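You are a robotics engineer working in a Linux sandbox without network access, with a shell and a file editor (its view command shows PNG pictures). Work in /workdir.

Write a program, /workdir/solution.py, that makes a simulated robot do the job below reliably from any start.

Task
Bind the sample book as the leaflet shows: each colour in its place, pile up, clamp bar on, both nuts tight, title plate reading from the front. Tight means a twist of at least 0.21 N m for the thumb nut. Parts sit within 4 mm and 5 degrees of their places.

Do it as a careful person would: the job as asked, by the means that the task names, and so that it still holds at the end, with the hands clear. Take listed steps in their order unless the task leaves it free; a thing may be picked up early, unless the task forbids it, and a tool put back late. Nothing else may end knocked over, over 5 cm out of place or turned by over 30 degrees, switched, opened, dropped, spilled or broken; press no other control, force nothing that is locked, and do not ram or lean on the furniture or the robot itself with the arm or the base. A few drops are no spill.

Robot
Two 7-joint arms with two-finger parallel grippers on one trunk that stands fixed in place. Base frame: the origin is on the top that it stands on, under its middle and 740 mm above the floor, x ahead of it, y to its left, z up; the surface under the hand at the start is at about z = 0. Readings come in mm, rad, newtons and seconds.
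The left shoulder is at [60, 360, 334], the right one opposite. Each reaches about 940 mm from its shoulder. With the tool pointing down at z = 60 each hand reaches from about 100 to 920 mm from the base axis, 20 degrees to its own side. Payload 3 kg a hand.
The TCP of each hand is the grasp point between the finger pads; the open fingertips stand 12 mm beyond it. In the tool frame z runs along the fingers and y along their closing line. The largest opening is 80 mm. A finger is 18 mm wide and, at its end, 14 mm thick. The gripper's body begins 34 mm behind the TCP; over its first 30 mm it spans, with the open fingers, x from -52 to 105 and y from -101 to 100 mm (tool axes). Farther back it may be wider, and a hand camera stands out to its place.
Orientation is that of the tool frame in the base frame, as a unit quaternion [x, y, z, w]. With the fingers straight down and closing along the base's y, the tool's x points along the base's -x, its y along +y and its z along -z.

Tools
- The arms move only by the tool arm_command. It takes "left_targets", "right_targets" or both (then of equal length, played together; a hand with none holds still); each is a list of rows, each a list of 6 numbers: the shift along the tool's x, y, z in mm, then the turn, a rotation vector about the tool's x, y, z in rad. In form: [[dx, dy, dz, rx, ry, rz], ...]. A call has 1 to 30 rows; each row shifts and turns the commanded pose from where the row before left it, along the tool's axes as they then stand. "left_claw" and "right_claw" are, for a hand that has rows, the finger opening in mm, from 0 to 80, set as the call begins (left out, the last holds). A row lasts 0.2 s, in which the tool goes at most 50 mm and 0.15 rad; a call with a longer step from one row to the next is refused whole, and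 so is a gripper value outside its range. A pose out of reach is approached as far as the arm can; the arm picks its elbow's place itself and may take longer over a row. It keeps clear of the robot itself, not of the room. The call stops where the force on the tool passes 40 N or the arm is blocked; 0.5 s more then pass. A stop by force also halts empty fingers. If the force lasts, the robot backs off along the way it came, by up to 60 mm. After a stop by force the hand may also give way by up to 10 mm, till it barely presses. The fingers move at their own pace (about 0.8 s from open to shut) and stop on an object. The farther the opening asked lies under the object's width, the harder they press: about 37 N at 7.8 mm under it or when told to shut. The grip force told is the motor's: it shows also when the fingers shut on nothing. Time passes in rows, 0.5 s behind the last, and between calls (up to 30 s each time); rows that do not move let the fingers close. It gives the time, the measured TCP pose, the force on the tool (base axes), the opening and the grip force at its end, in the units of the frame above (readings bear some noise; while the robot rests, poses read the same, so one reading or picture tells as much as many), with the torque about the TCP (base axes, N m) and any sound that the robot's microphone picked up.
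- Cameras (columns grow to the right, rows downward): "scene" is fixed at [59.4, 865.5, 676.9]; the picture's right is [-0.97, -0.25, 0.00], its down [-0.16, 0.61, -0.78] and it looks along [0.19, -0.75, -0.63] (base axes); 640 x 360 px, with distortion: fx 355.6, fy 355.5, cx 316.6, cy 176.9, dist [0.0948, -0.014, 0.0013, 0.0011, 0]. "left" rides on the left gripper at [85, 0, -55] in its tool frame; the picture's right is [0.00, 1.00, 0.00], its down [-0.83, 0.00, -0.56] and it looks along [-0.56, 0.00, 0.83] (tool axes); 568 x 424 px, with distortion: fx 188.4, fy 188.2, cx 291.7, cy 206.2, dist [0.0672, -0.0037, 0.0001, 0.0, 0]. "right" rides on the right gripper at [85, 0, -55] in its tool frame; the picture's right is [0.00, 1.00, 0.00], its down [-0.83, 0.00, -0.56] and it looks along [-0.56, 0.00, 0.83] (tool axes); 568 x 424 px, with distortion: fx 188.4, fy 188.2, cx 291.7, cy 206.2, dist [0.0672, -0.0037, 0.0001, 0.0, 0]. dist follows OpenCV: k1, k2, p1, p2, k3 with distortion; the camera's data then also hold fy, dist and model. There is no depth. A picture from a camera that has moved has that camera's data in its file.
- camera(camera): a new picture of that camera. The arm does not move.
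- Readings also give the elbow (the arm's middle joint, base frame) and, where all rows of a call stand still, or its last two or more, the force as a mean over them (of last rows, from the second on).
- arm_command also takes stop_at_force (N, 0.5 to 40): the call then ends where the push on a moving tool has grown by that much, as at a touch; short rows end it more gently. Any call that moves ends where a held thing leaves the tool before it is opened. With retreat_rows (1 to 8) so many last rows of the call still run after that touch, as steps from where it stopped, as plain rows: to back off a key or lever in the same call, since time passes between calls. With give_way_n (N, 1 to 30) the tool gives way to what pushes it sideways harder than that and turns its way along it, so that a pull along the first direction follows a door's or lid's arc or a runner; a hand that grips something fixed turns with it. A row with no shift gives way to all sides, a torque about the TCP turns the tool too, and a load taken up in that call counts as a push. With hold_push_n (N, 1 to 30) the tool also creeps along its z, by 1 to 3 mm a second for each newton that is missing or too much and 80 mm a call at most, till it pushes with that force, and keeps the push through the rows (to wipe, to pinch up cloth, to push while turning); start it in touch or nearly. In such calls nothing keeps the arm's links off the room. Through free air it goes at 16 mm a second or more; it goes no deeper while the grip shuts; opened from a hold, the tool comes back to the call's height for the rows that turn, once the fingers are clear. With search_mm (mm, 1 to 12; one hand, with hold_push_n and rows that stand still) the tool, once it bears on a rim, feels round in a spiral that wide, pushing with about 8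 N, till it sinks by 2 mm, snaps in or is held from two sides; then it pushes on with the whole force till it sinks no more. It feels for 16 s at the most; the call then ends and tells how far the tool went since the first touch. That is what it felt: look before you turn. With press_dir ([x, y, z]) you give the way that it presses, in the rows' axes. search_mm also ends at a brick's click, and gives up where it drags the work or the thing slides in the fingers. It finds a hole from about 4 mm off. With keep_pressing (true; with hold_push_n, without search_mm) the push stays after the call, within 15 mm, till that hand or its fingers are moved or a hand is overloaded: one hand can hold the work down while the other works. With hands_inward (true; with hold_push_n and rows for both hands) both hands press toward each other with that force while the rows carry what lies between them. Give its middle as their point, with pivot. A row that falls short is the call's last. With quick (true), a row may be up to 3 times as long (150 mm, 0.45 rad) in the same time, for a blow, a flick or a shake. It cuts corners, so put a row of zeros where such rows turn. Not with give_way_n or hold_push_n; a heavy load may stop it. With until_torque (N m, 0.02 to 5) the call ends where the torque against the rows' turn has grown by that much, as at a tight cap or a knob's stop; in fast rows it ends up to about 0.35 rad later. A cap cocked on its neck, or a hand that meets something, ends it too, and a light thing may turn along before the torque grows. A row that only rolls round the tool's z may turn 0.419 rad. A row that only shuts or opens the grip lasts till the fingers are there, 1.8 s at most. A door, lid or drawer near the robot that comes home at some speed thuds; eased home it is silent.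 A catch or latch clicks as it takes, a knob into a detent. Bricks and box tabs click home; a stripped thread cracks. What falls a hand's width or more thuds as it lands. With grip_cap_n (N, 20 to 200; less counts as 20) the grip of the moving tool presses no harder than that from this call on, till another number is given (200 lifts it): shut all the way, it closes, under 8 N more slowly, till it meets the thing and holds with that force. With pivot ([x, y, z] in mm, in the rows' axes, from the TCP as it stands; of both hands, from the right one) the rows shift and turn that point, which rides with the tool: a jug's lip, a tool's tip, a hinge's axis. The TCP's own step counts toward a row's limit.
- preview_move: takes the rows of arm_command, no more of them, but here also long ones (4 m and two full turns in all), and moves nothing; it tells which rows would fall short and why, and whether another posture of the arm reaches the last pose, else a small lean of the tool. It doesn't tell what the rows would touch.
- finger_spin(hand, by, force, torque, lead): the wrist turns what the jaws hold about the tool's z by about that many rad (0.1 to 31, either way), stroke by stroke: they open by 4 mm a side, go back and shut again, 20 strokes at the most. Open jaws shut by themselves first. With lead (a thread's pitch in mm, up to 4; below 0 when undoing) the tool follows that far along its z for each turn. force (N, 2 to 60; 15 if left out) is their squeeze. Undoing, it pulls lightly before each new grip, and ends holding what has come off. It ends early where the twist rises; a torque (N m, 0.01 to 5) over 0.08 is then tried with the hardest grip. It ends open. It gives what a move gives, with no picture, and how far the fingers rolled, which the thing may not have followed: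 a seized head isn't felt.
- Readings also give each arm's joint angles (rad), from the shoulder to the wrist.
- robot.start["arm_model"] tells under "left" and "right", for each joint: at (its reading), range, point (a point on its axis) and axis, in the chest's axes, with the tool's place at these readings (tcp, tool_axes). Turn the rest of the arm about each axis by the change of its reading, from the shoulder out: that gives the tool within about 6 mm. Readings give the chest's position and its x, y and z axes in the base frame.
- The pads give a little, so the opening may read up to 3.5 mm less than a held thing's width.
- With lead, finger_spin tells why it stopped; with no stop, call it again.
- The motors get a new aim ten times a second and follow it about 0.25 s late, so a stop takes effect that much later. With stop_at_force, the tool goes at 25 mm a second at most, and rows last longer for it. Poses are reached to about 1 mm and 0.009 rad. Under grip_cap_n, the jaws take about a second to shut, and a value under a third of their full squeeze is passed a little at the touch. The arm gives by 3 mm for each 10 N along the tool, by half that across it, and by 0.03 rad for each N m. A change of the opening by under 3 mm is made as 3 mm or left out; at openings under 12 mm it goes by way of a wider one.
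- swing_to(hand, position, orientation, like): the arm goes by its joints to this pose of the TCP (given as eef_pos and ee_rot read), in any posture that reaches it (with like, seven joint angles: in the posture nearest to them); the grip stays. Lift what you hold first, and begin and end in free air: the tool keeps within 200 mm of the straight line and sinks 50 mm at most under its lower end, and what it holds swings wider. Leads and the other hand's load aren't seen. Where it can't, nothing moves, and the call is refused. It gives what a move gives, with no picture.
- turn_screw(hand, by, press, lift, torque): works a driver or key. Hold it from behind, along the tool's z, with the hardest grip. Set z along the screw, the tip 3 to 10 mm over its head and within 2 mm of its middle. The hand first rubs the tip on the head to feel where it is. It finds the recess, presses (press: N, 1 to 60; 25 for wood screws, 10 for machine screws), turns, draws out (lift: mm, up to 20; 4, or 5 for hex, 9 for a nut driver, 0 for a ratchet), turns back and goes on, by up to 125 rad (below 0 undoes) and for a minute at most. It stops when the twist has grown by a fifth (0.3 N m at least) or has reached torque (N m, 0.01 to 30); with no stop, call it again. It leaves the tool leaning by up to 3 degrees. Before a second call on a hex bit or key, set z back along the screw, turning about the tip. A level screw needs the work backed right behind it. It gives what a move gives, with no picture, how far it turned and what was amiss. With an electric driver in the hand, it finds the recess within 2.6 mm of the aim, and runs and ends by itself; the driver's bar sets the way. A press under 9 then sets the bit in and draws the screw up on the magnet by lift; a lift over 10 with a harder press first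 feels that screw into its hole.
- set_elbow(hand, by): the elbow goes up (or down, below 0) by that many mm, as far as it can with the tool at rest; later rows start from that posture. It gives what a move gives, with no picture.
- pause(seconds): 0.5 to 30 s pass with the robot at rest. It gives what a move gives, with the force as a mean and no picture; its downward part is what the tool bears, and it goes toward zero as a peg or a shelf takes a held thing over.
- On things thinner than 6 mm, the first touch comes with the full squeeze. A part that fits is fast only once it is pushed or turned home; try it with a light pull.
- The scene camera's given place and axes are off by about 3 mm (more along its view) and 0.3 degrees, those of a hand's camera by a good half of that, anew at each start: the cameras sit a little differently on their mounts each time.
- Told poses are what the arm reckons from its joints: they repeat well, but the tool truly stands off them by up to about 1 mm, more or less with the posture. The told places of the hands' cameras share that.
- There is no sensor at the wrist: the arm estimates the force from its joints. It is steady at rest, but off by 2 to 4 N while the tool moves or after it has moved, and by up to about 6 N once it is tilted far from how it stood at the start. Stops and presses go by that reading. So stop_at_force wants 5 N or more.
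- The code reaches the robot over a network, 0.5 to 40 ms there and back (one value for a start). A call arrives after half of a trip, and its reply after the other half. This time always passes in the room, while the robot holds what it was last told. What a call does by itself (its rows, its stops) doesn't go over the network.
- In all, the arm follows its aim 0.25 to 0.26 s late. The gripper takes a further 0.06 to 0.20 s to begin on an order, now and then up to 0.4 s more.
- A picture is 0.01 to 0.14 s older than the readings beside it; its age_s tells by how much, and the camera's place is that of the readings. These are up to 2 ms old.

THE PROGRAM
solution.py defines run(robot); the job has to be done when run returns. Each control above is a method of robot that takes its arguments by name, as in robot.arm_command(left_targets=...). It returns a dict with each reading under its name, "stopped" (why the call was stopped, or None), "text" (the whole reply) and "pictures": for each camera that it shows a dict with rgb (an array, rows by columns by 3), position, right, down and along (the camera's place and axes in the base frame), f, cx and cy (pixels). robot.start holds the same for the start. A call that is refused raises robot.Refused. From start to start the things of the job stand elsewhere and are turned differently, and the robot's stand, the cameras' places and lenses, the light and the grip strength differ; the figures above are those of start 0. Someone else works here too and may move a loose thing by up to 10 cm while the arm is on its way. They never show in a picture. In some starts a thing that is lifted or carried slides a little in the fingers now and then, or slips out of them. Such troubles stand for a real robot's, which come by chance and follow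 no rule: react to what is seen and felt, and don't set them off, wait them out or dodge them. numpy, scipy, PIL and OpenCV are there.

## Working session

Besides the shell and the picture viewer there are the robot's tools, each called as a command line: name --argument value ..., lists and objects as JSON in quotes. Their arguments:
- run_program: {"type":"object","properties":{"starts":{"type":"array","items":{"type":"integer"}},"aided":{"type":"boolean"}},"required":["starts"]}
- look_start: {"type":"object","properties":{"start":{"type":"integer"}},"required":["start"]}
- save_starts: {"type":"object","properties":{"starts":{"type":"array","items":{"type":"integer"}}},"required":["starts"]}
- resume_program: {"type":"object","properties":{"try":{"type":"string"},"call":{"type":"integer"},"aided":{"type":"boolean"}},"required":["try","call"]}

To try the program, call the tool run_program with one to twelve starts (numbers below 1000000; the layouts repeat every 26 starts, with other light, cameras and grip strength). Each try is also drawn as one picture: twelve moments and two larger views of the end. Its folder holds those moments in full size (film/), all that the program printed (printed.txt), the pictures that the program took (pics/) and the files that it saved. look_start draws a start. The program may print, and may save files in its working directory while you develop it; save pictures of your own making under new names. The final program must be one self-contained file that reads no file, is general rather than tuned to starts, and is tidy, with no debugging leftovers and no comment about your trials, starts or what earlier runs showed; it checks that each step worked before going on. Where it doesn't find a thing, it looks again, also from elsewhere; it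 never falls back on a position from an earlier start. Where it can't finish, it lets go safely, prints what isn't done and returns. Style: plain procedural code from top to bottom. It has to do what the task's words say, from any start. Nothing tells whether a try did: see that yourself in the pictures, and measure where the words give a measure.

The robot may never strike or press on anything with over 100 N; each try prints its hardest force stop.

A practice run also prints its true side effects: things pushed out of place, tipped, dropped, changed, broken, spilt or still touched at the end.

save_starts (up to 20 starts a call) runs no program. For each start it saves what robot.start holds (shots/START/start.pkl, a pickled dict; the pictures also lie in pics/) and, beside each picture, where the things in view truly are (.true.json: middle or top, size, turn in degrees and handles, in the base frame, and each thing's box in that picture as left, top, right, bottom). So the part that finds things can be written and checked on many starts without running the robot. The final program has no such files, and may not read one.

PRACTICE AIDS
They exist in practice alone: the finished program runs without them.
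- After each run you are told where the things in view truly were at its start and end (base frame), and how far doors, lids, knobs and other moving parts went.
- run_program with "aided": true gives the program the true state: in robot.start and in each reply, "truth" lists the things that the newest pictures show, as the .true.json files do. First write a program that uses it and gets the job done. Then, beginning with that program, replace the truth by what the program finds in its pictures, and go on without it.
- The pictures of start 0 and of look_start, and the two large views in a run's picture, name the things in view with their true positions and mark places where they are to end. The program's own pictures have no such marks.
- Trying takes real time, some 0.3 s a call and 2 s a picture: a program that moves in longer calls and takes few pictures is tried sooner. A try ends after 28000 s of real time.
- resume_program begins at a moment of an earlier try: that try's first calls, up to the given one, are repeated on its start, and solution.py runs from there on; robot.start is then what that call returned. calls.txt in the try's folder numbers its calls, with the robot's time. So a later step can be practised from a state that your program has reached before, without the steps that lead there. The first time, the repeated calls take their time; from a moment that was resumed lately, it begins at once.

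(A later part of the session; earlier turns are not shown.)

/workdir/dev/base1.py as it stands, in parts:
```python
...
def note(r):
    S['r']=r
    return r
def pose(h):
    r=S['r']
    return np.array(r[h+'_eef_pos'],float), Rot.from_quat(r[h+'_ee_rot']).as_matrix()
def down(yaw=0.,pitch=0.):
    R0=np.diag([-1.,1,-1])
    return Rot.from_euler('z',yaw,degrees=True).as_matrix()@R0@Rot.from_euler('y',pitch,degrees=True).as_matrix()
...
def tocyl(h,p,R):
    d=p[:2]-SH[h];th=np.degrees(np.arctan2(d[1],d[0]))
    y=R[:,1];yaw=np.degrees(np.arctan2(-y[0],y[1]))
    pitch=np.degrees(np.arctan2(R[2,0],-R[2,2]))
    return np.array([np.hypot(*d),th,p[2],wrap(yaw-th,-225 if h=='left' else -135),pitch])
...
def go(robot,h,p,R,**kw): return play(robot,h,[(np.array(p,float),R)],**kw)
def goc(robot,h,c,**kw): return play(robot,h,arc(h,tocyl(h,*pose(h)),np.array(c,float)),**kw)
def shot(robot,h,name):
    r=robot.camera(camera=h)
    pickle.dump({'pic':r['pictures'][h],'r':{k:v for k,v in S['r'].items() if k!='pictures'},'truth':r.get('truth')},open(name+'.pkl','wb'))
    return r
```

View /workdir/dev/a.png

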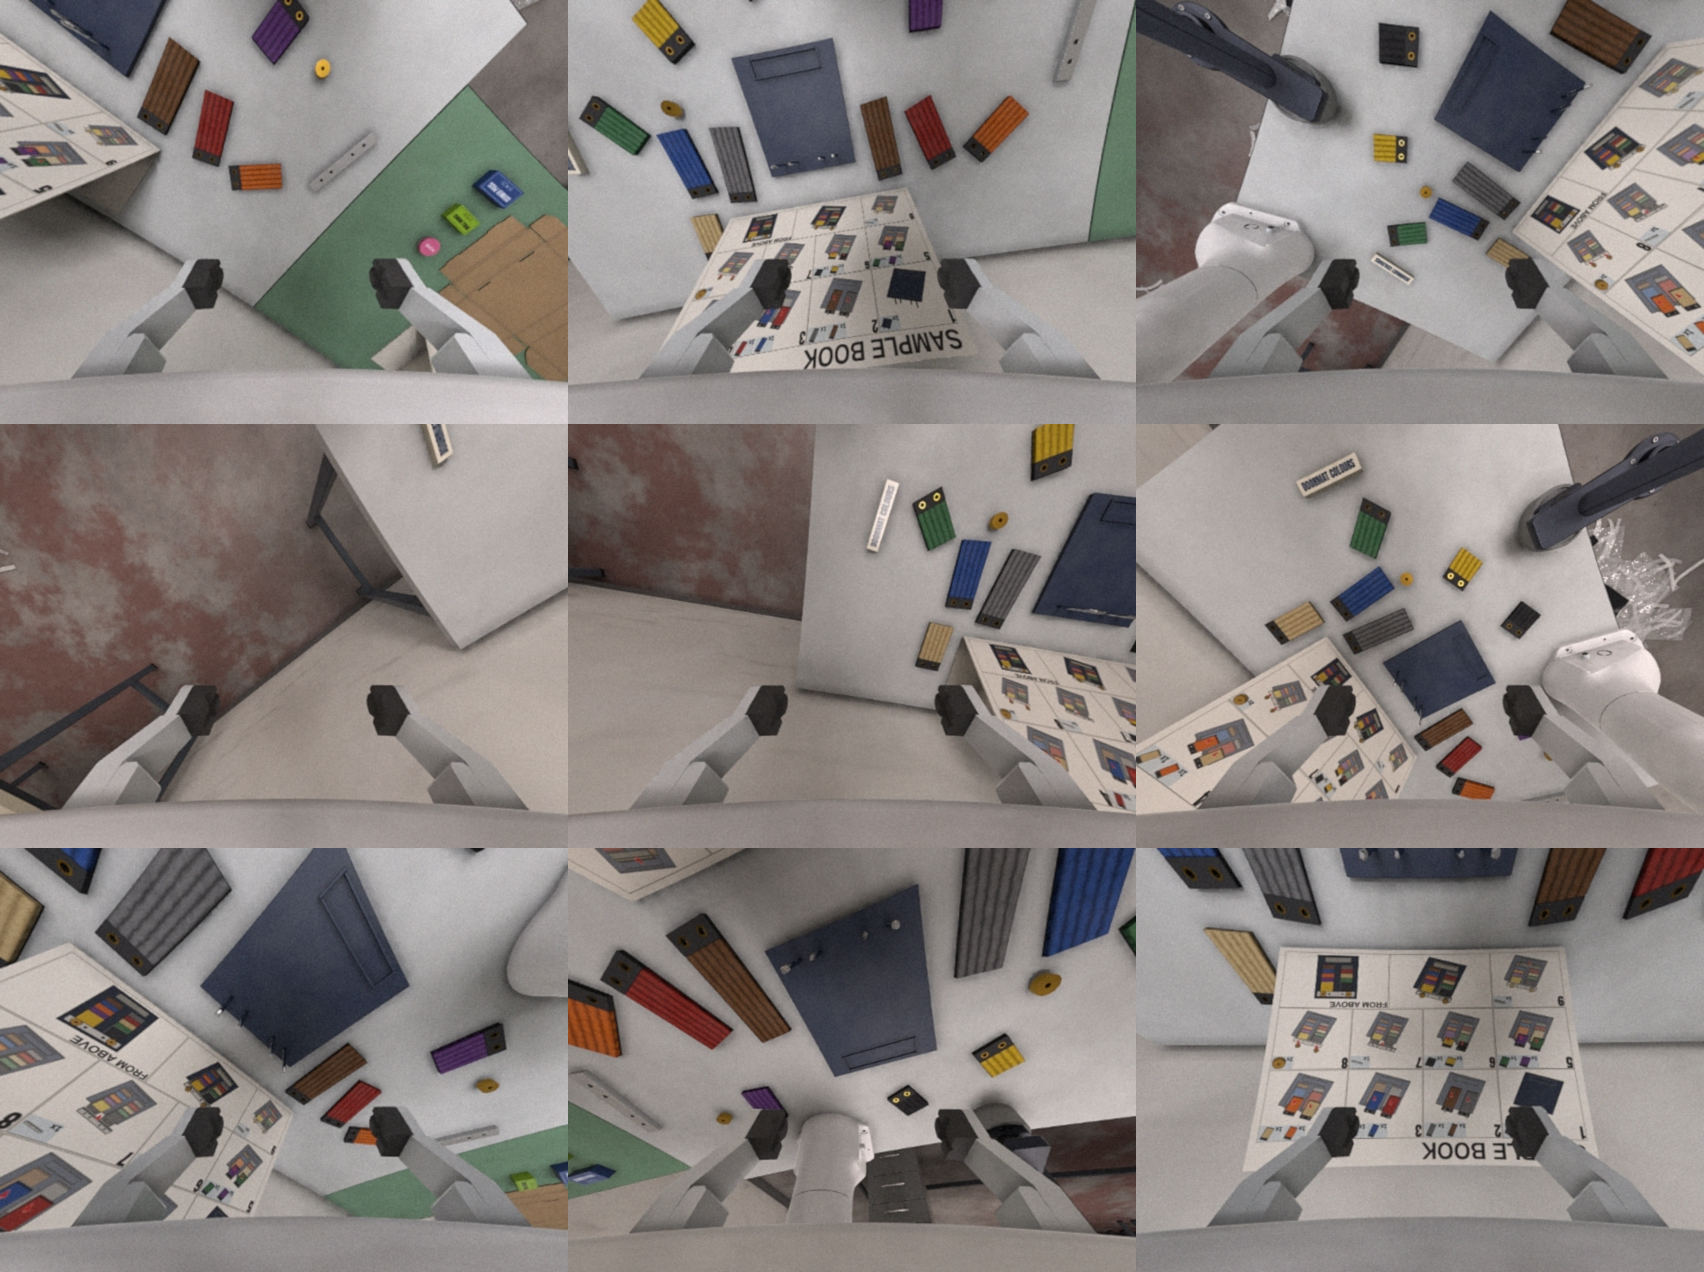

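```bash
cd /workdir; cat dev/base1.py > solution.py; cat >> solution.py <<'E'
def run(robot):
    note(robot.start)
    sg={'left':1,'right':-1}
    T={}
    for h in sg:
        p,R=pose(h)
        go(robot,h,[p[0],p[1],380],R)
    for h in sg:
        goc(robot,h,[400,50*sg[h],360,0,0])
    for h in sg:
        for i,(r,th,z,pt) in enumerate([(400,60,340,35),(420,22,340,30),(500,8,350,8),(420,-22,340,30),(420,-62,340,30)]):
            goc(robot,h,[r,th*sg[h],z,0,pt])
            r=shot(robot,h,f's_{h}{i}')
            for t in r['truth']: T[t['name']+(str(t['centre'][1]>0) if 'nut' in t['name'] else '')]=t
        b=np.array(T['sample board']['centre'][:2])
        c=tocyl(h,np.array([b[0]+20,b[1],230]),down())
        for i,psi in enumerate([60,-30,-120]):
            goc(robot,h,[c[0],c[1],190,psi*sg[h],0])
            shot(robot,h,f'c_{h}{i}')
        if h=='left':
            goc(robot,h,[440,c[1],300,0,0])
            go(robot,h,[b[0]+125,b[1],255],down(0,-15))
            shot(robot,h,f'leaf_{h}')
            go(robot,h,[b[0]+125,b[1]-135,170],down(0,-10))
            shot(robot,h,f'leafb_{h}')
            go(robot,h,[b[0]+100,b[1],260],down(0,0))
        goc(robot,h,[440,c[1],330,0,0])
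        goc(robot,h,[400,50*sg[h],360,0,0])
    json.dump(T,open('truth.json','w'))
E
```

```text
(no output)
```

run_program --starts '[26,27,28,29,30,31,32,33,34]' --aided true

```text
start 26: the program ran to its end; ended at 70 s after 46 calls; force stops 0; side effects: none; picture: runs/007_start26/film.png
truly, at the start (base frame, mm): grey swatch middle [432.0, -229.0, 5.0], turned 3.0 degrees; brown swatch middle [429.0, 148.0, 5.0], turned -90.0 degrees; red swatch middle [396.0, 499.0, 5.0], turned -98.0 degrees; blue swatch middle [340.0, -309.0, 5.0], turned -175.0 degrees; beige swatch middle [554.0, -339.0, 5.0], turned -152.0 degrees; orange swatch middle [467.0, 328.0, 5.0], turned -89.0 degrees; green swatch middle [148.0, -101.0, 5.0], turned -80.0 degrees; purple swatch middle [109.0, 46.0, 5.0], turned -36.0 degrees; black swatch middle [440.0, 241.0, 5.0], turned -71.0 degrees; yellow swatch middle [221.0, -203.0, 5.0], turned -34.0 degrees; clamp bar middle [348.0, 398.0, 5.0], turned -6.0 degrees; title plate middle [365.0, -505.0, 7.0], turned 125.0 degrees; thumb nut middle [304.0, 232.0, 8.0], turned 94.0 degrees; thumb nut middle [225.0, -293.0, 8.0], turned 59.0 degrees; leaflet middle [629.0, -15.0, 133.0], turned -90.0 degrees; sample board middle [340.0, -15.0, 39.0], turned -90.0 degrees
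truly, at the end (base frame, mm): grey swatch middle [432.0, -229.0, 5.0], turned 3.0 degrees; brown swatch middle [429.0, 148.0, 5.0], turned -90.0 degrees; red swatch middle [396.0, 499.0, 5.0], turned -98.0 degrees; blue swatch middle [340.0, -309.0, 5.0], turned -175.0 degrees; beige swatch middle [554.0, -339.0, 5.0], turned -152.0 degrees; orange swatch middle [467.0, 328.0, 5.0], turned -89.0 degrees; green swatch middle [148.0, -101.0, 5.0], turned -80.0 degrees; purple swatch middle [109.0, 46.0, 5.0], turned -36.0 degrees; black swatch middle [440.0, 241.0, 5.0], turned -71.0 degrees; yellow swatch middle [221.0, -203.0, 5.0], turned -34.0 degrees; clamp bar middle [348.0, 398.0, 5.0], turned -6.0 degrees; title plate middle [365.0, -505.0, 7.0], turned 125.0 degrees; thumb nut middle [304.0, 232.0, 8.0], turned 94.0 degrees; thumb nut middle [225.0, -293.0, 8.0], turned 59.0 degrees; pink tin middle [310.0, 798.0, 9.0], turned -90.0 degrees; green packet middle [220.0, 798.0, 9.0], turned -93.0 degrees

start 27: the program ran to its end; ended at 73 s after 46 calls; force stops 0; side effects: none; picture: runs/007_start27/film.png
truly, at the start (base frame, mm): grey swatch middle [436.0, -66.0, 5.0], turned -88.0 degrees; brown swatch middle [395.0, 247.0, 5.0], turned -85.0 degrees; red swatch middle [423.0, 333.0, 5.0], turned -94.0 degrees; blue swatch middle [391.0, -210.0, 5.0], turned -86.0 degrees; beige swatch middle [557.0, -241.0, 5.0], turned 16.0 degrees; orange swatch middle [591.0, 460.0, 5.0], turned -47.0 degrees; green swatch middle [274.0, -78.0, 5.0], turned -112.0 degrees; purple swatch middle [179.0, 238.0, 5.0], turned -6.0 degrees; black swatch middle [137.0, 121.0, 5.0], turned 17.0 degrees; yellow swatch middle [150.0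, -157.0, 5.0], turned 118.0 degrees; clamp bar middle [384.0, 560.0, 5.0], turned -89.0 degrees; title plate middle [398.0, -356.0, 7.0], turned -50.0 degrees; thumb nut middle [311.0, 374.0, 8.0], turned 156.0 degrees; thumb nut middle [307.0, -309.0, 8.0], turned 15.0 degrees; leaflet middle [629.0, 85.0, 133.0], turned -90.0 degrees; sample board middle [340.0, 85.0, 39.0], turned -90.0 degrees
truly, at the end (base frame, mm): grey swatch middle [436.0, -66.0, 5.0], turned -88.0 degrees; brown swatch middle [395.0, 247.0, 5.0], turned -85.0 degrees; red swatch middle [423.0, 333.0, 5.0], turned -94.0 degrees; blue swatch middle [391.0, -210.0, 5.0], turned -86.0 degrees; beige swatch middle [557.0, -241.0, 5.0], turned 16.0 degrees; orange swatch middle [591.0, 460.0, 5.0], turned -47.0 degrees; green swatch middle [274.0, -78.0, 5.0], turned -112.0 degrees; purple swatch middle [179.0, 238.0, 5.0], turned -6.0 degrees; black swatch middle [137.0, 121.0, 5.0], turned 17.0 degrees; yellow swatch middle [150.0, -157.0, 5.0], turned 118.0 degrees; clamp bar middle [384.0, 560.0, 5.0], turned -89.0 degrees; title plate middle [398.0, -356.0, 7.0], turned -50.0 degrees; thumb nut middle [311.0, 374.0, 8.0], turned 156.0 degrees; thumb nut middle [307.0, -309.0, 8.0], turned 15.0 degrees

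start 28: the program ran to its end; ended at 72 s after 46 calls; force stops 0; side effects: none; picture: runs/007_start28/film.png
truly, at the start (base frame, mm): grey swatch middle [415.0, 18.0, 5.0], turned -97.0 degrees; brown swatch middle [419.0, 344.0, 5.0], turned -85.0 degrees; red swatch middle [425.0, 447.0, 5.0], turned -70.0 degrees; blue swatch middle [397.0, -72.0, 5.0], turned -86.0 degrees; beige swatch middle [566.0, -93.0, 5.0], turned -93.0 degrees; orange swatch middle [444.0, 574.0, 5.0], turned -138.0 degrees; green swatch middle [306.0, -169.0, 5.0], turned 126.0 degrees; purple swatch middle [201.0, 450.0, 5.0], turned 85.0 degrees; black swatch middle [113.0, 161.0, 5.0], turned -65.0 degrees; yellow swatch middle [178.0, -7.0, 5.0], turned -64.0 degrees; clamp bar middle [298.0, 702.0, 5.0], turned 170.0 degrees; title plate middle [319.0, -273.0, 7.0], turned 172.0 degrees; thumb nut middle [292.0, -51.0, 8.0], turned -77.0 degrees; leaflet middle [623.0, 175.0, 133.0], turned -90.0 degrees; sample board middle [340.0, 185.0, 39.0], turned -90.0 degrees
truly, at the end (base frame, mm): grey swatch middle [415.0, 18.0, 5.0], turned -97.0 degrees; brown swatch middle [419.0, 344.0, 5.0], turned -85.0 degrees; red swatch middle [425.0, 447.0, 5.0], turned -70.0 degrees; blue swatch middle [397.0, -72.0, 5.0], turned -86.0 degrees; beige swatch middle [566.0, -93.0, 5.0], turned -93.0 degrees; orange swatch middle [444.0, 574.0, 5.0], turned -138.0 degrees; green swatch middle [306.0, -169.0, 5.0], turned 126.0 degrees; purple swatch middle [201.0, 450.0, 5.0], turned 85.0 degrees; black swatch middle [113.0, 161.0, 5.0], turned -65.0 degrees; yellow swatch middle [178.0, -7.0, 5.0], turned -64.0 degrees; clamp bar middle [298.0, 702.0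, 5.0], turned 170.0 degrees; thumb nut middle [292.0, -51.0, 8.0], turned -77.0 degrees

start 29: the program ran to its end; ended at 71 s after 46 calls; force stops 0; side effects: none; picture: runs/007_start29/film.png
truly, at the start (base frame, mm): grey swatch middle [432.0, -171.0, 5.0], turned -82.0 degrees; brown swatch middle [417.0, 129.0, 5.0], turned -90.0 degrees; red swatch middle [427.0, 224.0, 5.0], turned -70.0 degrees; blue swatch middle [429.0, -356.0, 5.0], turned 4.0 degrees; beige swatch middle [202.0, -447.0, 5.0], turned -116.0 degrees; orange swatch middle [420.0, 414.0, 5.0], turned 31.0 degrees; green swatch middle [129.0, -65.0, 5.0], turned -113.0 degrees; purple swatch middle [152.0, 192.0, 5.0], turned -115.0 degrees; black swatch middle [272.0, 143.0, 5.0], turned -53.0 degrees; yellow swatch middle [250.0, -211.0, 5.0], turned 93.0 degrees; clamp bar middle [270.0, 419.0, 5.0], turned -140.0 degrees; title plate middle [372.0, -464.0, 7.0], turned 176.0 degrees; thumb nut middle [243.0, 307.0, 8.0], turned 144.0 degrees; thumb nut middle [286.0, -304.0, 8.0], turned 116.0 degrees; leaflet middle [629.0, -15.0, 133.0], turned -90.0 degrees; sample board middle [340.0, -15.0, 39.0], turned -90.0 degrees
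truly, at the end (base frame, mm): grey swatch middle [432.0, -171.0, 5.0], turned -82.0 degrees; brown swatch middle [417.0, 129.0, 5.0], turned -90.0 degrees; red swatch middle [427.0, 224.0, 5.0], turned -70.0 degrees; blue swatch middle [429.0, -356.0, 5.0], turned 4.0 degrees; beige swatch middle [202.0, -447.0, 5.0], turned -116.0 degrees; orange swatch middle [420.0, 414.0, 5.0], turned 31.0 degrees; green swatch middle [129.0, -65.0, 5.0], turned -113.0 degrees; black swatch middle [272.0, 143.0, 5.0], turned -53.0 degrees; yellow swatch middle [250.0, -211.0, 5.0], turned 93.0 degrees; clamp bar middle [270.0, 419.0, 5.0], turned -140.0 degrees; title plate middle [372.0, -464.0, 7.0], turned 176.0 degrees; thumb nut middle [243.0, 307.0, 8.0], turned 144.0 degrees; thumb nut middle [286.0, -304.0, 8.0], turned 116.0 degrees; pink tin middle [310.0, 798.0, 9.0], turned -90.0 degrees; green packet middle [220.0, 798.0, 9.0], turned -93.0 degrees; blue packet middle [130.0, 798.0, 9.0], turned -88.0 degrees

start 30: the program ran to its end; ended at 69 s after 46 calls; force stops 0; side effects: none; picture: runs/007_start30/film.png
truly, at the start (base frame, mm): grey swatch middle [370.0, -178.0, 5.0], turned -82.0 degrees; brown swatch middle [415.0, 146.0, 5.0], turned -87.0 degrees; red swatch middle [510.0, 256.0, 5.0], turned -91.0 degrees; blue swatch middle [426.0, -272.0, 5.0], turned -89.0 degrees; orange swatch middle [481.0, 391.0, 5.0], turned -167.0 degrees; green swatch middle [47.0, -184.0, 5.0], turned 69.0 degrees; purple swatch middle [368.0, 391.0, 5.0], turned -164.0 degrees; black swatch middle [163.0, 164.0, 5.0], turned 28.0 degrees; yellow swatch middle [472.0, -417.0, 5.0], turned 20.0 degrees; clamp bar middle [428.0,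 490.0, 5.0], turned -179.0 degrees; title plate middle [432.0, -535.0, 7.0], turned -121.0 degrees; thumb nut middle [233.0, 281.0, 8.0], turned 97.0 degrees; thumb nut middle [280.0, -270.0, 8.0], turned -21.0 degrees; leaflet middle [629.0, -15.0, 133.0], turned -90.0 degrees; sample board middle [340.0, -15.0, 39.0], turned -90.0 degrees
truly, at the end (base frame, mm): grey swatch middle [370.0, -178.0, 5.0], turned -82.0 degrees; brown swatch middle [415.0, 146.0, 5.0], turned -87.0 degrees; red swatch middle [510.0, 256.0, 5.0], turned -91.0 degrees; blue swatch middle [426.0, -272.0, 5.0], turned -89.0 degrees; beige swatch middle [259.0, -493.0, 5.0], turned -79.0 degrees; orange swatch middle [481.0, 391.0, 5.0], turned -167.0 degrees; green swatch middle [47.0, -184.0, 5.0], turned 69.0 degrees; purple swatch middle [368.0, 391.0, 5.0], turned -164.0 degrees; black swatch middle [163.0, 164.0, 5.0], turned 28.0 degrees; yellow swatch middle [472.0, -417.0, 5.0], turned 20.0 degrees; clamp bar middle [428.0, 490.0, 5.0], turned -179.0 degrees; title plate middle [432.0, -535.0, 7.0], turned -121.0 degrees; thumb nut middle [233.0, 281.0, 8.0], turned 97.0 degrees; thumb nut middle [280.0, -270.0, 8.0], turned -21.0 degrees; pink tin middle [310.0, 798.0, 9.0], turned -90.0 degrees; green packet middle [220.0, 798.0, 9.0], turned -93.0 degrees
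truly, parts that move: kit box inner wall turns from 90 (shut) to 0 (open) degrees: -0 at the start, -0 to -0 on the way, -0 at the end; kit box wall top turns from 90 (shut) to 0 (open) degrees: -0 at the start, -0 to -0 on the way, -0 at the end

start 31: the program ran to its end; ended at 73 s after 46 calls; force stops 0; side effects: none; picture: runs/007_start31/film.png
truly, at the start (base frame, mm): grey swatch middle [381.0, -119.0, 5.0], turned -81.0 degrees; brown swatch middle [403.0, 205.0, 5.0], turned -95.0 degrees; red swatch middle [459.0, 302.0, 5.0], turned -86.0 degrees; blue swatch middle [339.0, -225.0, 5.0], turned -75.0 degrees; beige swatch middle [592.0, -254.0, 5.0], turned -107.0 degrees; orange swatch middle [375.0, 419.0, 5.0], turned -127.0 degrees; green swatch middle [214.0, -120.0, 5.0], turned -93.0 degrees; purple swatch middle [257.0, 375.0, 5.0], turned -166.0 degrees; black swatch middle [132.0, 184.0, 5.0], turned -158.0 degrees; yellow swatch middle [134.0, 14.0, 5.0], turned -46.0 degrees; clamp bar middle [380.0, 560.0, 5.0], turned -10.0 degrees; title plate middle [262.0, -374.0, 7.0], turned 179.0 degrees; thumb nut middle [337.0, 281.0, 8.0], turned 83.0 degrees; thumb nut middle [213.0, -283.0, 8.0], turned -163.0 degrees; leaflet middle [626.0, 33.0, 133.0], turned -90.0 degrees; sample board middle [340.0, 35.0, 39.0], turned -90.0 degrees
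truly, at the end (base frame, mm): grey swatch middle [381.0, -119.0, 5.0], turned -81.0 degrees; brown swatch middle [403.0, 205.0, 5.0], turned -95.0 degrees; red swatch middle [459.0, 302.0, 5.0], turned -86.0 degrees; blue swatch middle [339.0, -225.0, 5.0], turned -75.0 degrees; beige swatch middle [592.0, -254.0, 5.0], turned -107.0 degrees; orange swatch middle [375.0, 419.0, 5.0], turned -127.0 degrees; green swatch middle [214.0, -120.0, 5.0], turned -93.0 degrees; purple swatch middle [257.0, 375.0, 5.0], turned -166.0 degrees; black swatch middle [132.0, 184.0, 5.0], turned -158.0 degrees; yellow swatch middle [134.0, 14.0, 5.0], turned -46.0 degrees; clamp bar middle [380.0, 560.0, 5.0], turned -10.0 degrees; title plate middle [262.0, -374.0, 7.0], turned 179.0 degrees; thumb nut middle [337.0, 281.0, 8.0], turned 83.0 degrees; thumb nut middle [213.0, -283.0, 8.0], turned -163.0 degrees; pink tin middle [310.0, 848.0, 9.0], turned -90.0 degrees; green packet middle [220.0, 848.0, 9.0], turned -93.0 degrees

start 32: the program ran to its end; ended at 68 s after 46 calls; force stops 0; side effects: none; picture: runs/007_start32/film.png
truly, at the start (base frame, mm): grey swatch middle [431.0, -79.0, 5.0], turned -86.0 degrees; brown swatch middle [397.0, 240.0, 5.0], turned -92.0 degrees; red swatch middle [450.0, 367.0, 5.0], turned -109.0 degrees; blue swatch middle [387.0, -176.0, 5.0], turned -105.0 degrees; beige swatch middle [610.0, -245.0, 5.0], turned -71.0 degrees; orange swatch middle [623.0, 476.0, 5.0], turned -105.0 degrees; green swatch middle [86.0, -183.0, 5.0], turned -86.0 degrees; purple swatch middle [135.0, 234.0, 5.0], turned -176.0 degrees; black swatch middle [130.0, 33.0, 5.0], turned 5.0 degrees; yellow swatch middle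 [237.0, -90.0, 5.0], turned -15.0 degrees; clamp bar middle [341.0, 514.0, 5.0], turned -1.0 degrees; title plate middle [353.0, -404.0, 7.0], turned -78.0 degrees; thumb nut middle [337.0, 415.0, 8.0], turned 148.0 degrees; thumb nut middle [361.0, -279.0, 8.0], turned 18.0 degrees; leaflet middle [629.0, 85.0, 133.0], turned -90.0 degrees; sample board middle [340.0, 85.0, 39.0], turned -90.0 degrees
truly, at the end (base frame, mm): grey swatch middle [431.0, -79.0, 5.0], turned -86.0 degrees; brown swatch middle [397.0, 240.0, 5.0], turned -92.0 degrees; red swatch middle [450.0, 367.0, 5.0], turned -109.0 degrees; blue swatch middle [387.0, -176.0, 5.0], turned -105.0 degrees; beige swatch middle [610.0, -245.0, 5.0], turned -71.0 degrees; orange swatch middle [623.0, 476.0, 5.0], turned -105.0 degrees; green swatch middle [86.0, -183.0, 5.0], turned -86.0 degrees; purple swatch middle [135.0, 234.0, 5.0], turned -176.0 degrees; black swatch middle [130.0, 33.0, 5.0], turned 5.0 degrees; yellow swatch middle [237.0, -90.0, 5.0], turned -15.0 degrees; clamp bar middle [341.0, 514.0, 5.0], turned -1.0 degrees; title plate middle [353.0, -404.0, 7.0], turned -78.0 degrees; thumb nut middle [337.0, 415.0, 8.0], turned 148.0 degrees; thumb nut middle [361.0, -279.0, 8.0], turned 18.0 degrees; pink tin middle [310.0, 898.0, 9.0], turned -90.0 degrees; green packet middle [220.0, 898.0, 9.0], turned -93.0 degrees
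truly, parts that move: kit box inner wall turns from 90 (shut) to 0 (open) degrees: -0 at the start, -0 to -0 on the way, -0 at the end

start 33: the program ran to its end; ended at 70 s after 46 calls; force stops 0; side effects: none; picture: runs/007_start33/film.png
truly, at the start (base frame, mm): grey swatch middle [385.0, -210.0, 5.0], turned -106.0 degrees; brown swatch middle [416.0, 141.0, 5.0], turned -79.0 degrees; red swatch middle [470.0, 278.0, 5.0], turned -115.0 degrees; blue swatch middle [392.0, -322.0, 5.0], turned -83.0 degrees; beige swatch middle [627.0, -410.0, 5.0], turned -87.0 degrees; orange swatch middle [371.0, 503.0, 5.0], turned 104.0 degrees; green swatch middle [186.0, -223.0, 5.0], turned 123.0 degrees; purple swatch middle [92.0, 160.0, 5.0], turned 25.0 degrees; black swatch middle [135.0, 14.0, 5.0], turned 18.0 degrees; yellow swatch middle [171.0, -99.0, 5.0], turned -179.0 degrees; clamp bar middle [335.0, 427.0, 5.0], turned 0.0 degrees; title plate middle [404.0, -530.0, 7.0], turned -2.0 degrees; thumb nut middle [353.0, 343.0, 8.0], turned 85.0 degrees; thumb nut middle [307.0, -440.0, 8.0], turned -108.0 degrees; leaflet middle [629.0, -15.0, 133.0], turned -90.0 degrees; sample board middle [340.0, -15.0, 39.0], turned -90.0 degrees
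truly, at the end (base frame, mm): grey swatch middle [385.0, -210.0, 5.0], turned -106.0 degrees; brown swatch middle [416.0, 141.0, 5.0], turned -79.0 degrees; red swatch middle [470.0, 278.0, 5.0], turned -115.0 degrees; blue swatch middle [392.0, -322.0, 5.0], turned -83.0 degrees; beige swatch middle [627.0, -410.0, 5.0], turned -87.0 degrees; orange swatch middle [371.0, 503.0, 5.0], turned 104.0 degrees; green swatch middle [186.0, -223.0, 5.0], turned 123.0 degrees; purple swatch middle [92.0, 160.0, 5.0], turned 25.0 degrees; black swatch middle [135.0, 14.0, 5.0], turned 18.0 degrees; yellow swatch middle [171.0, -99.0, 5.0], turned -179.0 degrees; clamp bar middle [335.0, 427.0, 5.0], turned 0.0 degrees; title plate middle [404.0, -530.0, 7.0], turned -2.0 degrees; thumb nut middle [353.0, 343.0, 8.0], turned 85.0 degrees; thumb nut middle [307.0, -440.0, 8.0], turned -108.0 degrees; pink tin middle [310.0, 798.0, 9.0], turned -90.0 degrees; green packet middle [220.0, 798.0, 9.0], turned -93.0 degrees
truly, parts that move: kit box inner wall turns from 90 (shut) to 0 (open) degrees: -0 at the start, -0 to -0 on the way, -0 at the end

start 34: the program ran to its end; ended at 72 s after 46 calls; force stops 0; side effects: none; picture: runs/007_start34/film.png
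truly, at the start (base frame, mm): grey swatch middle [414.0, 23.0, 5.0], turned -87.0 degrees; brown swatch middle [350.0, 342.0, 5.0], turned -96.0 degrees; red swatch middle [441.0, 428.0, 5.0], turned -89.0 degrees; blue swatch middle [342.0, -65.0, 5.0], turned 93.0 degrees; beige swatch middle [475.0, -218.0, 5.0], turned -7.0 degrees; orange swatch middle [536.0, 580.0, 5.0], turned 1.0 degrees; green swatch middle [165.0, -132.0, 5.0], turned 6.0 degrees; purple swatch middle [242.0, 496.0, 5.0], turned 12.0 degrees; black swatch middle [79.0, 231.0, 5.0], turned -153.0 degrees; yellow swatch middle [142.0, 62.0, 5.0], turned 77.0 degrees; clamp bar middle [333.0, 555.0, 5.0], turned -93.0 degrees; title plate middle [375.0, -324.0, 7.0], turned 7.0 degrees; thumb nut middle [278.0, -247.0, 8.0], turned 164.0 degrees; leaflet middle [629.0, 185.0, 133.0], turned -90.0 degrees; sample board middle [340.0, 185.0, 39.0], turned -90.0 degrees
truly, at the end (base frame, mm): grey swatch middle [414.0, 23.0, 5.0], turned -87.0 degrees; brown swatch middle [350.0, 342.0, 5.0], turned -96.0 degrees; red swatch middle [441.0, 428.0, 5.0], turned -89.0 degrees; blue swatch middle [342.0, -65.0, 5.0], turned 93.0 degrees; beige swatch middle [475.0, -218.0, 5.0], turned -7.0 degrees; orange swatch middle [536.0, 580.0, 5.0], turned 1.0 degrees; green swatch middle [165.0, -132.0, 5.0], turned 6.0 degrees; purple swatch middle [242.0, 496.0, 5.0], turned 12.0 degrees; black swatch middle [79.0, 231.0, 5.0], turned -153.0 degrees; yellow swatch middle [142.0, 62.0, 5.0], turned 77.0 degrees; clamp bar middle [333.0, 555.0, 5.0], turned -93.0 degrees; title plate middle [375.0, -324.0, 7.0], turned 7.0 degrees; thumb nut middle [243.0, 677.0, 8.0], turned 130.0 degrees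; thumb nut middle [278.0, -247.0, 8.0], turned 164.0 degrees
```

run_program --starts '[35,36,37,38,39,40,41,42,43]' --aided true

```text
start 35: the program ran to its end; ended at 67 s after 46 calls; force stops 0; side effects: none; picture: runs/008_start35/film.png
truly, at the start (base frame, mm): grey swatch middle [430.0, -87.0, 5.0], turned -87.0 degrees; brown swatch middle [403.0, 248.0, 5.0], turned -100.0 degrees; red swatch middle [438.0, 342.0, 5.0], turned -85.0 degrees; blue swatch middle [424.0, -170.0, 5.0], turned -92.0 degrees; beige swatch middle [563.0, -321.0, 5.0], turned 5.0 degrees; orange swatch middle [469.0, 461.0, 5.0], turned -62.0 degrees; green swatch middle [179.0, -224.0, 5.0], turned 60.0 degrees; purple swatch middle [198.0, 341.0, 5.0], turned -23.0 degrees; black swatch middle [293.0, 477.0, 5.0], turned 117.0 degrees; clamp bar middle [274.0, 582.0, 5.0], turned 172.0 degrees; thumb nut middle [276.0, 305.0, 8.0], turned -172.0 degrees; thumb nut middle [385.0, -235.0, 8.0], turned 0.0 degrees; leaflet middle [629.0, 85.0, 133.0], turned -90.0 degrees; sample board middle [340.0, 85.0, 39.0], turned -90.0 degrees
truly, at the end (base frame, mm): grey swatch middle [430.0, -87.0, 5.0], turned -87.0 degrees; brown swatch middle [403.0, 248.0, 5.0], turned -100.0 degrees; red swatch middle [438.0, 342.0, 5.0], turned -85.0 degrees; blue swatch middle [424.0, -170.0, 5.0], turned -92.0 degrees; beige swatch middle [563.0, -321.0, 5.0], turned 5.0 degrees; orange swatch middle [469.0, 461.0, 5.0], turned -62.0 degrees; green swatch middle [179.0, -224.0, 5.0], turned 60.0 degrees; purple swatch middle [198.0, 341.0, 5.0], turned -23.0 degrees; black swatch middle [293.0, 477.0, 5.0], turned 117.0 degrees; yellow swatch middle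 [287.0, -125.0, 5.0], turned -177.0 degrees; clamp bar middle [274.0, 582.0, 5.0], turned 172.0 degrees; thumb nut middle [276.0, 305.0, 8.0], turned -172.0 degrees; thumb nut middle [385.0, -235.0, 8.0], turned 0.0 degrees

start 36: the program ran to its end; ended at 69 s after 46 calls; force stops 0; side effects: none; picture: runs/008_start36/film.png
truly, at the start (base frame, mm): grey swatch middle [375.0, -190.0, 5.0], turned -88.0 degrees; brown swatch middle [426.0, 131.0, 5.0], turned -86.0 degrees; red swatch middle [422.0, 296.0, 5.0], turned -81.0 degrees; blue swatch middle [403.0, -354.0, 5.0], turned -136.0 degrees; beige swatch middle [542.0, -425.0, 5.0], turned 22.0 degrees; orange swatch middle [563.0, 413.0, 5.0], turned 65.0 degrees; green swatch middle [276.0, -497.0, 5.0], turned -64.0 degrees; purple swatch middle [265.0, 237.0, 5.0], turned -87.0 degrees; black swatch middle [197.0, 142.0, 5.0], turned 74.0 degrees; yellow swatch middle [132.0, -51.0, 5.0], turned 53.0 degrees; clamp bar middle [227.0, 486.0, 5.0], turned -151.0 degrees; title plate middle [246.0, -383.0, 7.0], turned 5.0 degrees; thumb nut middle [302.0, 311.0, 8.0], turned -5.0 degrees; thumb nut middle [148.0, -207.0, 8.0], turned 112.0 degrees; leaflet middle [625.0, -29.0, 133.0], turned -90.0 degrees; sample board middle [340.0, -15.0, 39.0], turned -90.0 degrees
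truly, at the end (base frame, mm): grey swatch middle [375.0, -190.0, 5.0], turned -88.0 degrees; brown swatch middle [426.0, 131.0, 5.0], turned -86.0 degrees; red swatch middle [422.0, 296.0, 5.0], turned -81.0 degrees; blue swatch middle [403.0, -354.0, 5.0], turned -136.0 degrees; beige swatch middle [542.0, -425.0, 5.0], turned 22.0 degrees; orange swatch middle [563.0, 413.0, 5.0], turned 65.0 degrees; green swatch middle [276.0, -497.0, 5.0], turned -64.0 degrees; purple swatch middle [265.0, 237.0, 5.0], turned -87.0 degrees; black swatch middle [197.0, 142.0, 5.0], turned 74.0 degrees; yellow swatch middle [132.0, -51.0, 5.0], turned 53.0 degrees; clamp bar middle [227.0, 486.0, 5.0], turned -151.0 degrees; title plate middle [246.0, -383.0, 7.0], turned 5.0 degrees; thumb nut middle [302.0, 311.0, 8.0], turned -5.0 degrees; thumb nut middle [148.0, -207.0, 8.0], turned 112.0 degrees; pink tin middle [310.0, 798.0, 9.0], turned -90.0 degrees; green packet middle [220.0, 798.0, 9.0], turned -93.0 degrees
truly, parts that move: kit box inner wall turns from 90 (shut) to 0 (open) degrees: -0 at the start, -0 to -0 on the way, -0 at the end

start 37: the program ran to its end; ended at 70 s after 46 calls; force stops 0; side effects: none; picture: runs/008_start37/film.png
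truly, at the start (base frame, mm): grey swatch middle [371.0, -118.0, 5.0], turned -93.0 degrees; brown swatch middle [353.0, 194.0, 5.0], turned -97.0 degrees; red swatch middle [382.0, 299.0, 5.0], turned -76.0 degrees; blue swatch middle [334.0, -228.0, 5.0], turned -96.0 degrees; beige swatch middle [519.0, -315.0, 5.0], turned -42.0 degrees; orange swatch middle [483.0, 465.0, 5.0], turned -101.0 degrees; purple swatch middle [109.0, 175.0, 5.0], turned -138.0 degrees; black swatch middle [106.0, 39.0, 5.0], turned -69.0 degrees; yellow swatch middle [125.0, -116.0, 5.0], turned -79.0 degrees; clamp bar middle [342.0, 516.0, 5.0], turned -85.0 degrees; title plate middle [218.0, -439.0, 7.0], turned -124.0 degrees; thumb nut middle [350.0, 381.0, 8.0], turned 103.0 degrees; thumb nut middle [342.0, -305.0, 8.0], turned 138.0 degrees; leaflet middle [575.0, 39.0, 133.0], turned -90.0 degrees
truly, at the end (base frame, mm): grey swatch middle [371.0, -118.0, 5.0], turned -93.0 degrees; brown swatch middle [353.0, 194.0, 5.0], turned -97.0 degrees; red swatch middle [382.0, 299.0, 5.0], turned -76.0 degrees; blue swatch middle [334.0, -228.0, 5.0], turned -96.0 degrees; beige swatch middle [519.0, -315.0, 5.0], turned -42.0 degrees; orange swatch middle [483.0, 465.0, 5.0], turned -101.0 degrees; purple swatch middle [109.0, 175.0, 5.0], turned -138.0 degrees; black swatch middle [106.0, 39.0, 5.0], turned -69.0 degrees; yellow swatch middle [125.0, -116.0, 5.0], turned -79.0 degrees; clamp bar middle [342.0, 516.0, 5.0], turned -85.0 degrees; title plate middle [218.0, -439.0, 7.0], turned -124.0 degrees; thumb nut middle [350.0, 381.0, 8.0], turned 103.0 degrees; thumb nut middle [342.0, -305.0, 8.0], turned 138.0 degrees; green packet middle [170.0, 848.0, 9.0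], turned -93.0 degrees
truly, parts that move: kit box inner wall turns from 90 (shut) to 0 (open) degrees: -0 at the start, -0 to -0 on the way, -0 at the end

start 38: the program ran to its end; ended at 71 s after 46 calls; force stops 0; side effects: none; picture: runs/008_start38/film.png
truly, at the start (base frame, mm): grey swatch middle [360.0, -215.0, 5.0], turned -96.0 degrees; brown swatch middle [402.0, 92.0, 5.0], turned -100.0 degrees; red swatch middle [438.0, 190.0, 5.0], turned -90.0 degrees; blue swatch middle [358.0, -311.0, 5.0], turned -82.0 degrees; beige swatch middle [357.0, -602.0, 5.0], turned 99.0 degrees; orange swatch middle [451.0, 297.0, 5.0], turned 86.0 degrees; green swatch middle [208.0, -304.0, 5.0], turned 49.0 degrees; purple swatch middle [139.0, 43.0, 5.0], turned -133.0 degrees; yellow swatch middle [224.0, -494.0, 5.0], turned 44.0 degrees; clamp bar middle [361.0, 448.0, 5.0], turned -32.0 degrees; title plate middle [414.0, -486.0, 7.0], turned 176.0 degrees; thumb nut middle [363.0, -384.0, 8.0], turned -73.0 degrees; leaflet middle [629.0, -65.0, 133.0], turned -90.0 degrees; sample board middle [340.0, -65.0, 39.0], turned -90.0 degrees
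truly, at the end (base frame, mm): grey swatch middle [360.0, -215.0, 5.0], turned -96.0 degrees; brown swatch middle [402.0, 92.0, 5.0], turned -100.0 degrees; red swatch middle [438.0, 190.0, 5.0], turned -90.0 degrees; blue swatch middle [358.0, -311.0, 5.0], turned -82.0 degrees; beige swatch middle [357.0, -602.0, 5.0], turned 99.0 degrees; orange swatch middle [451.0, 297.0, 5.0], turned 86.0 degrees; green swatch middle [208.0, -304.0, 5.0], turned 49.0 degrees; purple swatch middle [139.0, 43.0, 5.0], turned -133.0 degrees; yellow swatch middle [224.0, -494.0, 5.0], turned 44.0 degrees; clamp bar middle [361.0, 448.0, 5.0], turned -32.0 degrees; title plate middle [414.0, -486.0, 7.0], turned 176.0 degrees; thumb nut middle [363.0, -384.0, 8.0], turned -73.0 degrees
truly, parts that move: kit box inner wall turns from 90 (shut) to 0 (open) degrees: -0 at the start, -0 to -0 on the way, -0 at the end; kit box right front ear turns from 90 (shut) to 0 (open) degrees: -0 at the start, -0 to -0 on the way, -0 at the end; kit box front wall turns from 90 (shut) to 0 (open) degrees: -0 at the start, -0 to -0 on the way, -0 at the end

start 39: the program ran to its end; ended at 68 s after 46 calls; force stops 0; side effects: none; picture: runs/008_start39/film.png
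truly, at the start (base frame, mm): grey swatch middle [432.0, -283.0, 5.0], turned -85.0 degrees; brown swatch middle [395.0, 62.0, 5.0], turned -88.0 degrees; red swatch middle [394.0, 153.0, 5.0], turned -90.0 degrees; blue swatch middle [551.0, -378.0, 5.0], turned 88.0 degrees; beige swatch middle [510.0, -545.0, 5.0], turned -62.0 degrees; orange swatch middle [498.0, 264.0, 5.0], turned 74.0 degrees; green swatch middle [251.0, -314.0, 5.0], turned -48.0 degrees; purple swatch middle [86.0, 161.0, 5.0], turned -116.0 degrees; black swatch middle [222.0, 61.0, 5.0], turned 69.0 degrees; yellow swatch middle [306.0, -506.0, 5.0], turned 12.0 degrees; title plate middle [393.0, -446.0, 7.0], turned -99.0 degrees; thumb nut middle [272.0, -429.0, 8.0], turned 163.0 degrees; leaflet middle [629.0, -115.0, 133.0], turned -90.0 degrees; sample board middle [340.0, -115.0, 39.0], turned -90.0 degrees
truly, at the end (base frame, mm): grey swatch middle [432.0, -283.0, 5.0], turned -85.0 degrees; brown swatch middle [395.0, 62.0, 5.0], turned -88.0 degrees; blue swatch middle [551.0, -378.0, 5.0], turned 88.0 degrees; beige swatch middle [510.0, -545.0, 5.0], turned -62.0 degrees; orange swatch middle [498.0, 264.0, 5.0], turned 74.0 degrees; green swatch middle [251.0, -314.0, 5.0], turned -48.0 degrees; purple swatch middle [86.0, 161.0, 5.0], turned -116.0 degrees; black swatch middle [222.0, 61.0, 5.0], turned 69.0 degrees; yellow swatch middle [306.0, -506.0, 5.0], turned 12.0 degrees; title plate middle [393.0, -446.0, 7.0], turned -99.0 degrees; thumb nut middle [272.0, -429.0, 8.0], turned 163.0 degrees; pink tin middle [310.0, 698.0, 9.0], turned -90.0 degrees; kit box inner wall middle [240.0, 802.0, 2.0], turned to -0.0 degrees (shut 90.0, open 0.0); kit box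 right front ear middle [367.0, 859.0, 2.0], turned to -0.0 degrees (shut 90.0, open 0.0); kit box front wall middle [240.0, 859.0, 2.0], turned to -0.0 degrees (shut 90.0, open 0.0)
truly, parts that move: kit box inner wall turns from 90 (shut) to 0 (open) degrees: -0 at the start, -0 to -0 on the way, -0 at the end; kit box right front ear turns from 90 (shut) to 0 (open) degrees: -0 at the start, -0 to -0 on the way, -0 at the end; kit box front wall turns from 90 (shut) to 0 (open) degrees: -0 at the start, -0 to -0 on the way, -0 at the end

start 40: the program ran to its end; ended at 67 s after 46 calls; force stops 0; side effects: none; picture: runs/008_start40/film.png
truly, at the start (base frame, mm): grey swatch middle [407.0, -276.0, 5.0], turned -95.0 degrees; brown swatch middle [429.0, 35.0, 5.0], turned -89.0 degrees; red swatch middle [442.0, 125.0, 5.0], turned -85.0 degrees; blue swatch middle [332.0, -370.0, 5.0], turned -85.0 degrees; beige swatch middle [483.0, -412.0, 5.0], turned 107.0 degrees; orange swatch middle [536.0, 229.0, 5.0], turned -72.0 degrees; green swatch middle [92.0, -149.0, 5.0], turned 48.0 degrees; purple swatch middle [325.0, 141.0, 5.0], turned -179.0 degrees; black swatch middle [213.0, 29.0, 5.0], turned -88.0 degrees; yellow swatch middle [188.0, -280.0, 5.0], turned -64.0 degrees; clamp bar middle [402.0, 357.0, 5.0], turned -105.0 degrees; title plate middle [435.0, -548.0, 7.0], turned 19.0 degrees; thumb nut middle [248.0, 165.0, 8.0], turned -87.0 degrees; thumb nut middle [212.0, -423.0, 8.0], turned 81.0 degrees; leaflet middle [629.0, -115.0, 133.0], turned -90.0 degrees; sample board middle [340.0, -115.0, 39.0], turned -90.0 degrees
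truly, at the end (base frame, mm): grey swatch middle [407.0, -276.0, 5.0], turned -95.0 degrees; brown swatch middle [429.0, 35.0, 5.0], turned -89.0 degrees; red swatch middle [442.0, 125.0, 5.0], turned -85.0 degrees; blue swatch middle [332.0, -370.0, 5.0], turned -85.0 degrees; beige swatch middle [483.0, -412.0, 5.0], turned 107.0 degrees; orange swatch middle [536.0, 229.0, 5.0], turned -72.0 degrees; green swatch middle [92.0, -149.0, 5.0], turned 48.0 degrees; purple swatch middle [325.0, 141.0, 5.0], turned -179.0 degrees; black swatch middle [213.0, 29.0, 5.0], turned -88.0 degrees; yellow swatch middle [188.0, -280.0, 5.0], turned -64.0 degrees; clamp bar middle [402.0, 357.0, 5.0], turned -105.0 degrees; title plate middle [435.0, -548.0, 7.0], turned 19.0 degrees; thumb nut middle [248.0, 165.0, 8.0], turned -87.0 degrees; pink tin middle [310.0, 698.0, 9.0], turned -90.0 degrees; kit box inner wall middle [240.0, 802.0, 2.0], turned to -0.0 degrees (shut 90.0, open 0.0); kit box wall top middle [240.0, 830.0, 2.0], turned to -0.0 degrees (shut 90.0, open 0.0)
truly, parts that move: kit box inner wall turns from 90 (shut) to 0 (open) degrees: -0 at the start, -0 to -0 on the way, -0 at the end; kit box wall top turns from 90 (shut) to 0 (open) degrees: -0 at the start, -0 to -0 on the way, -0 at the end

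start 41: the program ran to its end; ended at 69 s after 46 calls; force stops 0; side effects: none; picture: runs/008_start41/film.png
truly, at the start (base frame, mm): grey swatch middle [396.0, -80.0, 5.0], turned -99.0 degrees; brown swatch middle [331.0, 282.0, 5.0], turned -83.0 degrees; red swatch middle [317.0, 586.0, 5.0], turned 98.0 degrees; blue swatch middle [436.0, -169.0, 5.0], turned -87.0 degrees; beige swatch middle [601.0, -316.0, 5.0], turned -122.0 degrees; orange swatch middle [544.0, 496.0, 5.0], turned 20.0 degrees; green swatch middle [200.0, -246.0, 5.0], turned -89.0 degrees; purple swatch middle [539.0, 315.0, 5.0], turned -83.0 degrees; black swatch middle [127.0, 145.0, 5.0], turned 125.0 degrees; yellow swatch middle [131.0, -39.0, 5.0], turned 87.0 degrees; clamp bar middle [350.0, 510.0, 5.0], turned 0.0 degrees; title plate middle [246.0, -379.0, 7.0], turned -73.0 degrees; thumb nut middle [265.0, 410.0, 8.0], turned 51.0 degrees; thumb nut middle [332.0, -182.0, 8.0], turned 109.0 degrees; leaflet middle [623.0, 43.0, 133.0], turned -91.0 degrees; sample board middle [340.0, 85.0, 39.0], turned -90.0 degrees
truly, at the end (base frame, mm): grey swatch middle [396.0, -80.0, 5.0], turned -99.0 degrees; brown swatch middle [331.0, 282.0, 5.0], turned -83.0 degrees; red swatch middle [317.0, 586.0, 5.0], turned 98.0 degrees; blue swatch middle [436.0, -169.0, 5.0], turned -87.0 degrees; beige swatch middle [601.0, -316.0, 5.0], turned -122.0 degrees; orange swatch middle [544.0, 496.0, 5.0], turned 20.0 degrees; green swatch middle [200.0, -246.0, 5.0], turned -89.0 degrees; purple swatch middle [539.0, 315.0, 5.0], turned -83.0 degrees; black swatch middle [127.0, 145.0, 5.0], turned 125.0 degrees; yellow swatch middle [131.0, -39.0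, 5.0], turned 87.0 degrees; clamp bar middle [350.0, 510.0, 5.0], turned 0.0 degrees; title plate middle [246.0, -379.0, 7.0], turned -73.0 degrees; thumb nut middle [265.0, 410.0, 8.0], turned 51.0 degrees; thumb nut middle [332.0, -182.0, 8.0], turned 109.0 degrees; pink tin middle [310.0, 898.0, 9.0], turned -90.0 degrees; green packet middle [220.0, 898.0, 9.0], turned -93.0 degrees

start 42: the program ran to its end; ended at 69 s after 46 calls; force stops 0; side effects: none; picture: runs/008_start42/film.png
truly, at the start (base frame, mm): grey swatch middle [380.0, -80.0, 5.0], turned -95.0 degrees; brown swatch middle [432.0, 259.0, 5.0], turned -88.0 degrees; red swatch middle [397.0, 342.0, 5.0], turned -82.0 degrees; blue swatch middle [425.0, -164.0, 5.0], turned -87.0 degrees; beige swatch middle [519.0, -326.0, 5.0], turned -109.0 degrees; orange swatch middle [360.0, 432.0, 5.0], turned -99.0 degrees; green swatch middle [150.0, 95.0, 5.0], turned 38.0 degrees; purple swatch middle [196.0, 481.0, 5.0], turned 93.0 degrees; black swatch middle [265.0, 246.0, 5.0], turned 66.0 degrees; yellow swatch middle [194.0, -272.0, 5.0], turned 13.0 degrees; clamp bar middle [359.0, 549.0, 5.0], turned 26.0 degrees; title plate middle [338.0, -353.0, 7.0], turned -73.0 degrees; thumb nut middle [262.0, 380.0, 8.0], turned -148.0 degrees; thumb nut middle [386.0, -234.0, 8.0], turned -30.0 degrees; leaflet middle [629.0, 85.0, 133.0], turned -90.0 degrees; sample board middle [340.0, 85.0, 39.0], turned -90.0 degrees
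truly, at the end (base frame, mm): grey swatch middle [380.0, -80.0, 5.0], turned -95.0 degrees; brown swatch middle [432.0, 259.0, 5.0], turned -88.0 degrees; red swatch middle [397.0, 342.0, 5.0], turned -82.0 degrees; blue swatch middle [425.0, -164.0, 5.0], turned -87.0 degrees; beige swatch middle [519.0, -326.0, 5.0], turned -109.0 degrees; orange swatch middle [360.0, 432.0, 5.0], turned -99.0 degrees; green swatch middle [150.0, 95.0, 5.0], turned 38.0 degrees; black swatch middle [265.0, 246.0, 5.0], turned 66.0 degrees; yellow swatch middle [194.0, -272.0, 5.0], turned 13.0 degrees; clamp bar middle [359.0, 549.0, 5.0], turned 26.0 degrees; title plate middle [338.0, -353.0, 7.0], turned -73.0 degrees; thumb nut middle [262.0, 380.0, 8.0], turned -148.0 degrees; thumb nut middle [386.0, -234.0, 8.0], turned -30.0 degrees; pink tin middle [310.0, 898.0, 9.0], turned -90.0 degrees

start 43: the program ran to its end; ended at 72 s after 46 calls; force stops 0; side effects: none; picture: runs/008_start43/film.png
truly, at the start (base frame, mm): grey swatch middle [384.0, -56.0, 5.0], turned -90.0 degrees; brown swatch middle [395.0, 232.0, 5.0], turned -96.0 degrees; red swatch middle [412.0, 341.0, 5.0], turned 92.0 degrees; blue swatch middle [426.0, -134.0, 5.0], turned -90.0 degrees; beige swatch middle [563.0, -261.0, 5.0], turned 136.0 degrees; orange swatch middle [225.0, 443.0, 5.0], turned 82.0 degrees; green swatch middle [107.0, -177.0, 5.0], turned -20.0 degrees; purple swatch middle [558.0, 442.0, 5.0], turned 116.0 degrees; black swatch middle [223.0, 274.0, 5.0], turned -154.0 degrees; yellow swatch middle [244.0, -96.0, 5.0], turned 17.0 degrees; clamp bar middle [374.0, 611.0, 5.0], turned 2.0 degrees; title plate middle [383.0, -358.0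, 7.0], turned -9.0 degrees; thumb nut middle [380.0, 438.0, 8.0], turned -105.0 degrees; thumb nut middle [344.0, -276.0, 8.0], turned 111.0 degrees; leaflet middle [621.0, 88.0, 133.0], turned -90.0 degrees; sample board middle [340.0, 85.0, 39.0], turned -90.0 degrees
truly, at the end (base frame, mm): grey swatch middle [384.0, -56.0, 5.0], turned -90.0 degrees; brown swatch middle [395.0, 232.0, 5.0], turned -96.0 degrees; red swatch middle [412.0, 341.0, 5.0], turned 92.0 degrees; blue swatch middle [426.0, -134.0, 5.0], turned -90.0 degrees; beige swatch middle [563.0, -261.0, 5.0], turned 136.0 degrees; orange swatch middle [225.0, 443.0, 5.0], turned 82.0 degrees; green swatch middle [107.0, -177.0, 5.0], turned -20.0 degrees; purple swatch middle [558.0, 442.0, 5.0], turned 116.0 degrees; black swatch middle [223.0, 274.0, 5.0], turned -154.0 degrees; yellow swatch middle [244.0, -96.0, 5.0], turned 17.0 degrees; clamp bar middle [374.0, 611.0, 5.0], turned 2.0 degrees; title plate middle [383.0, -358.0, 7.0], turned -9.0 degrees; thumb nut middle [380.0, 438.0, 8.0], turned -105.0 degrees; thumb nut middle [344.0, -276.0, 8.0], turned 111.0 degrees; pink tin middle [310.0, 898.0, 9.0], turned -90.0 degrees; green packet middle [220.0, 898.0, 9.0], turned -93.0 degrees
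```

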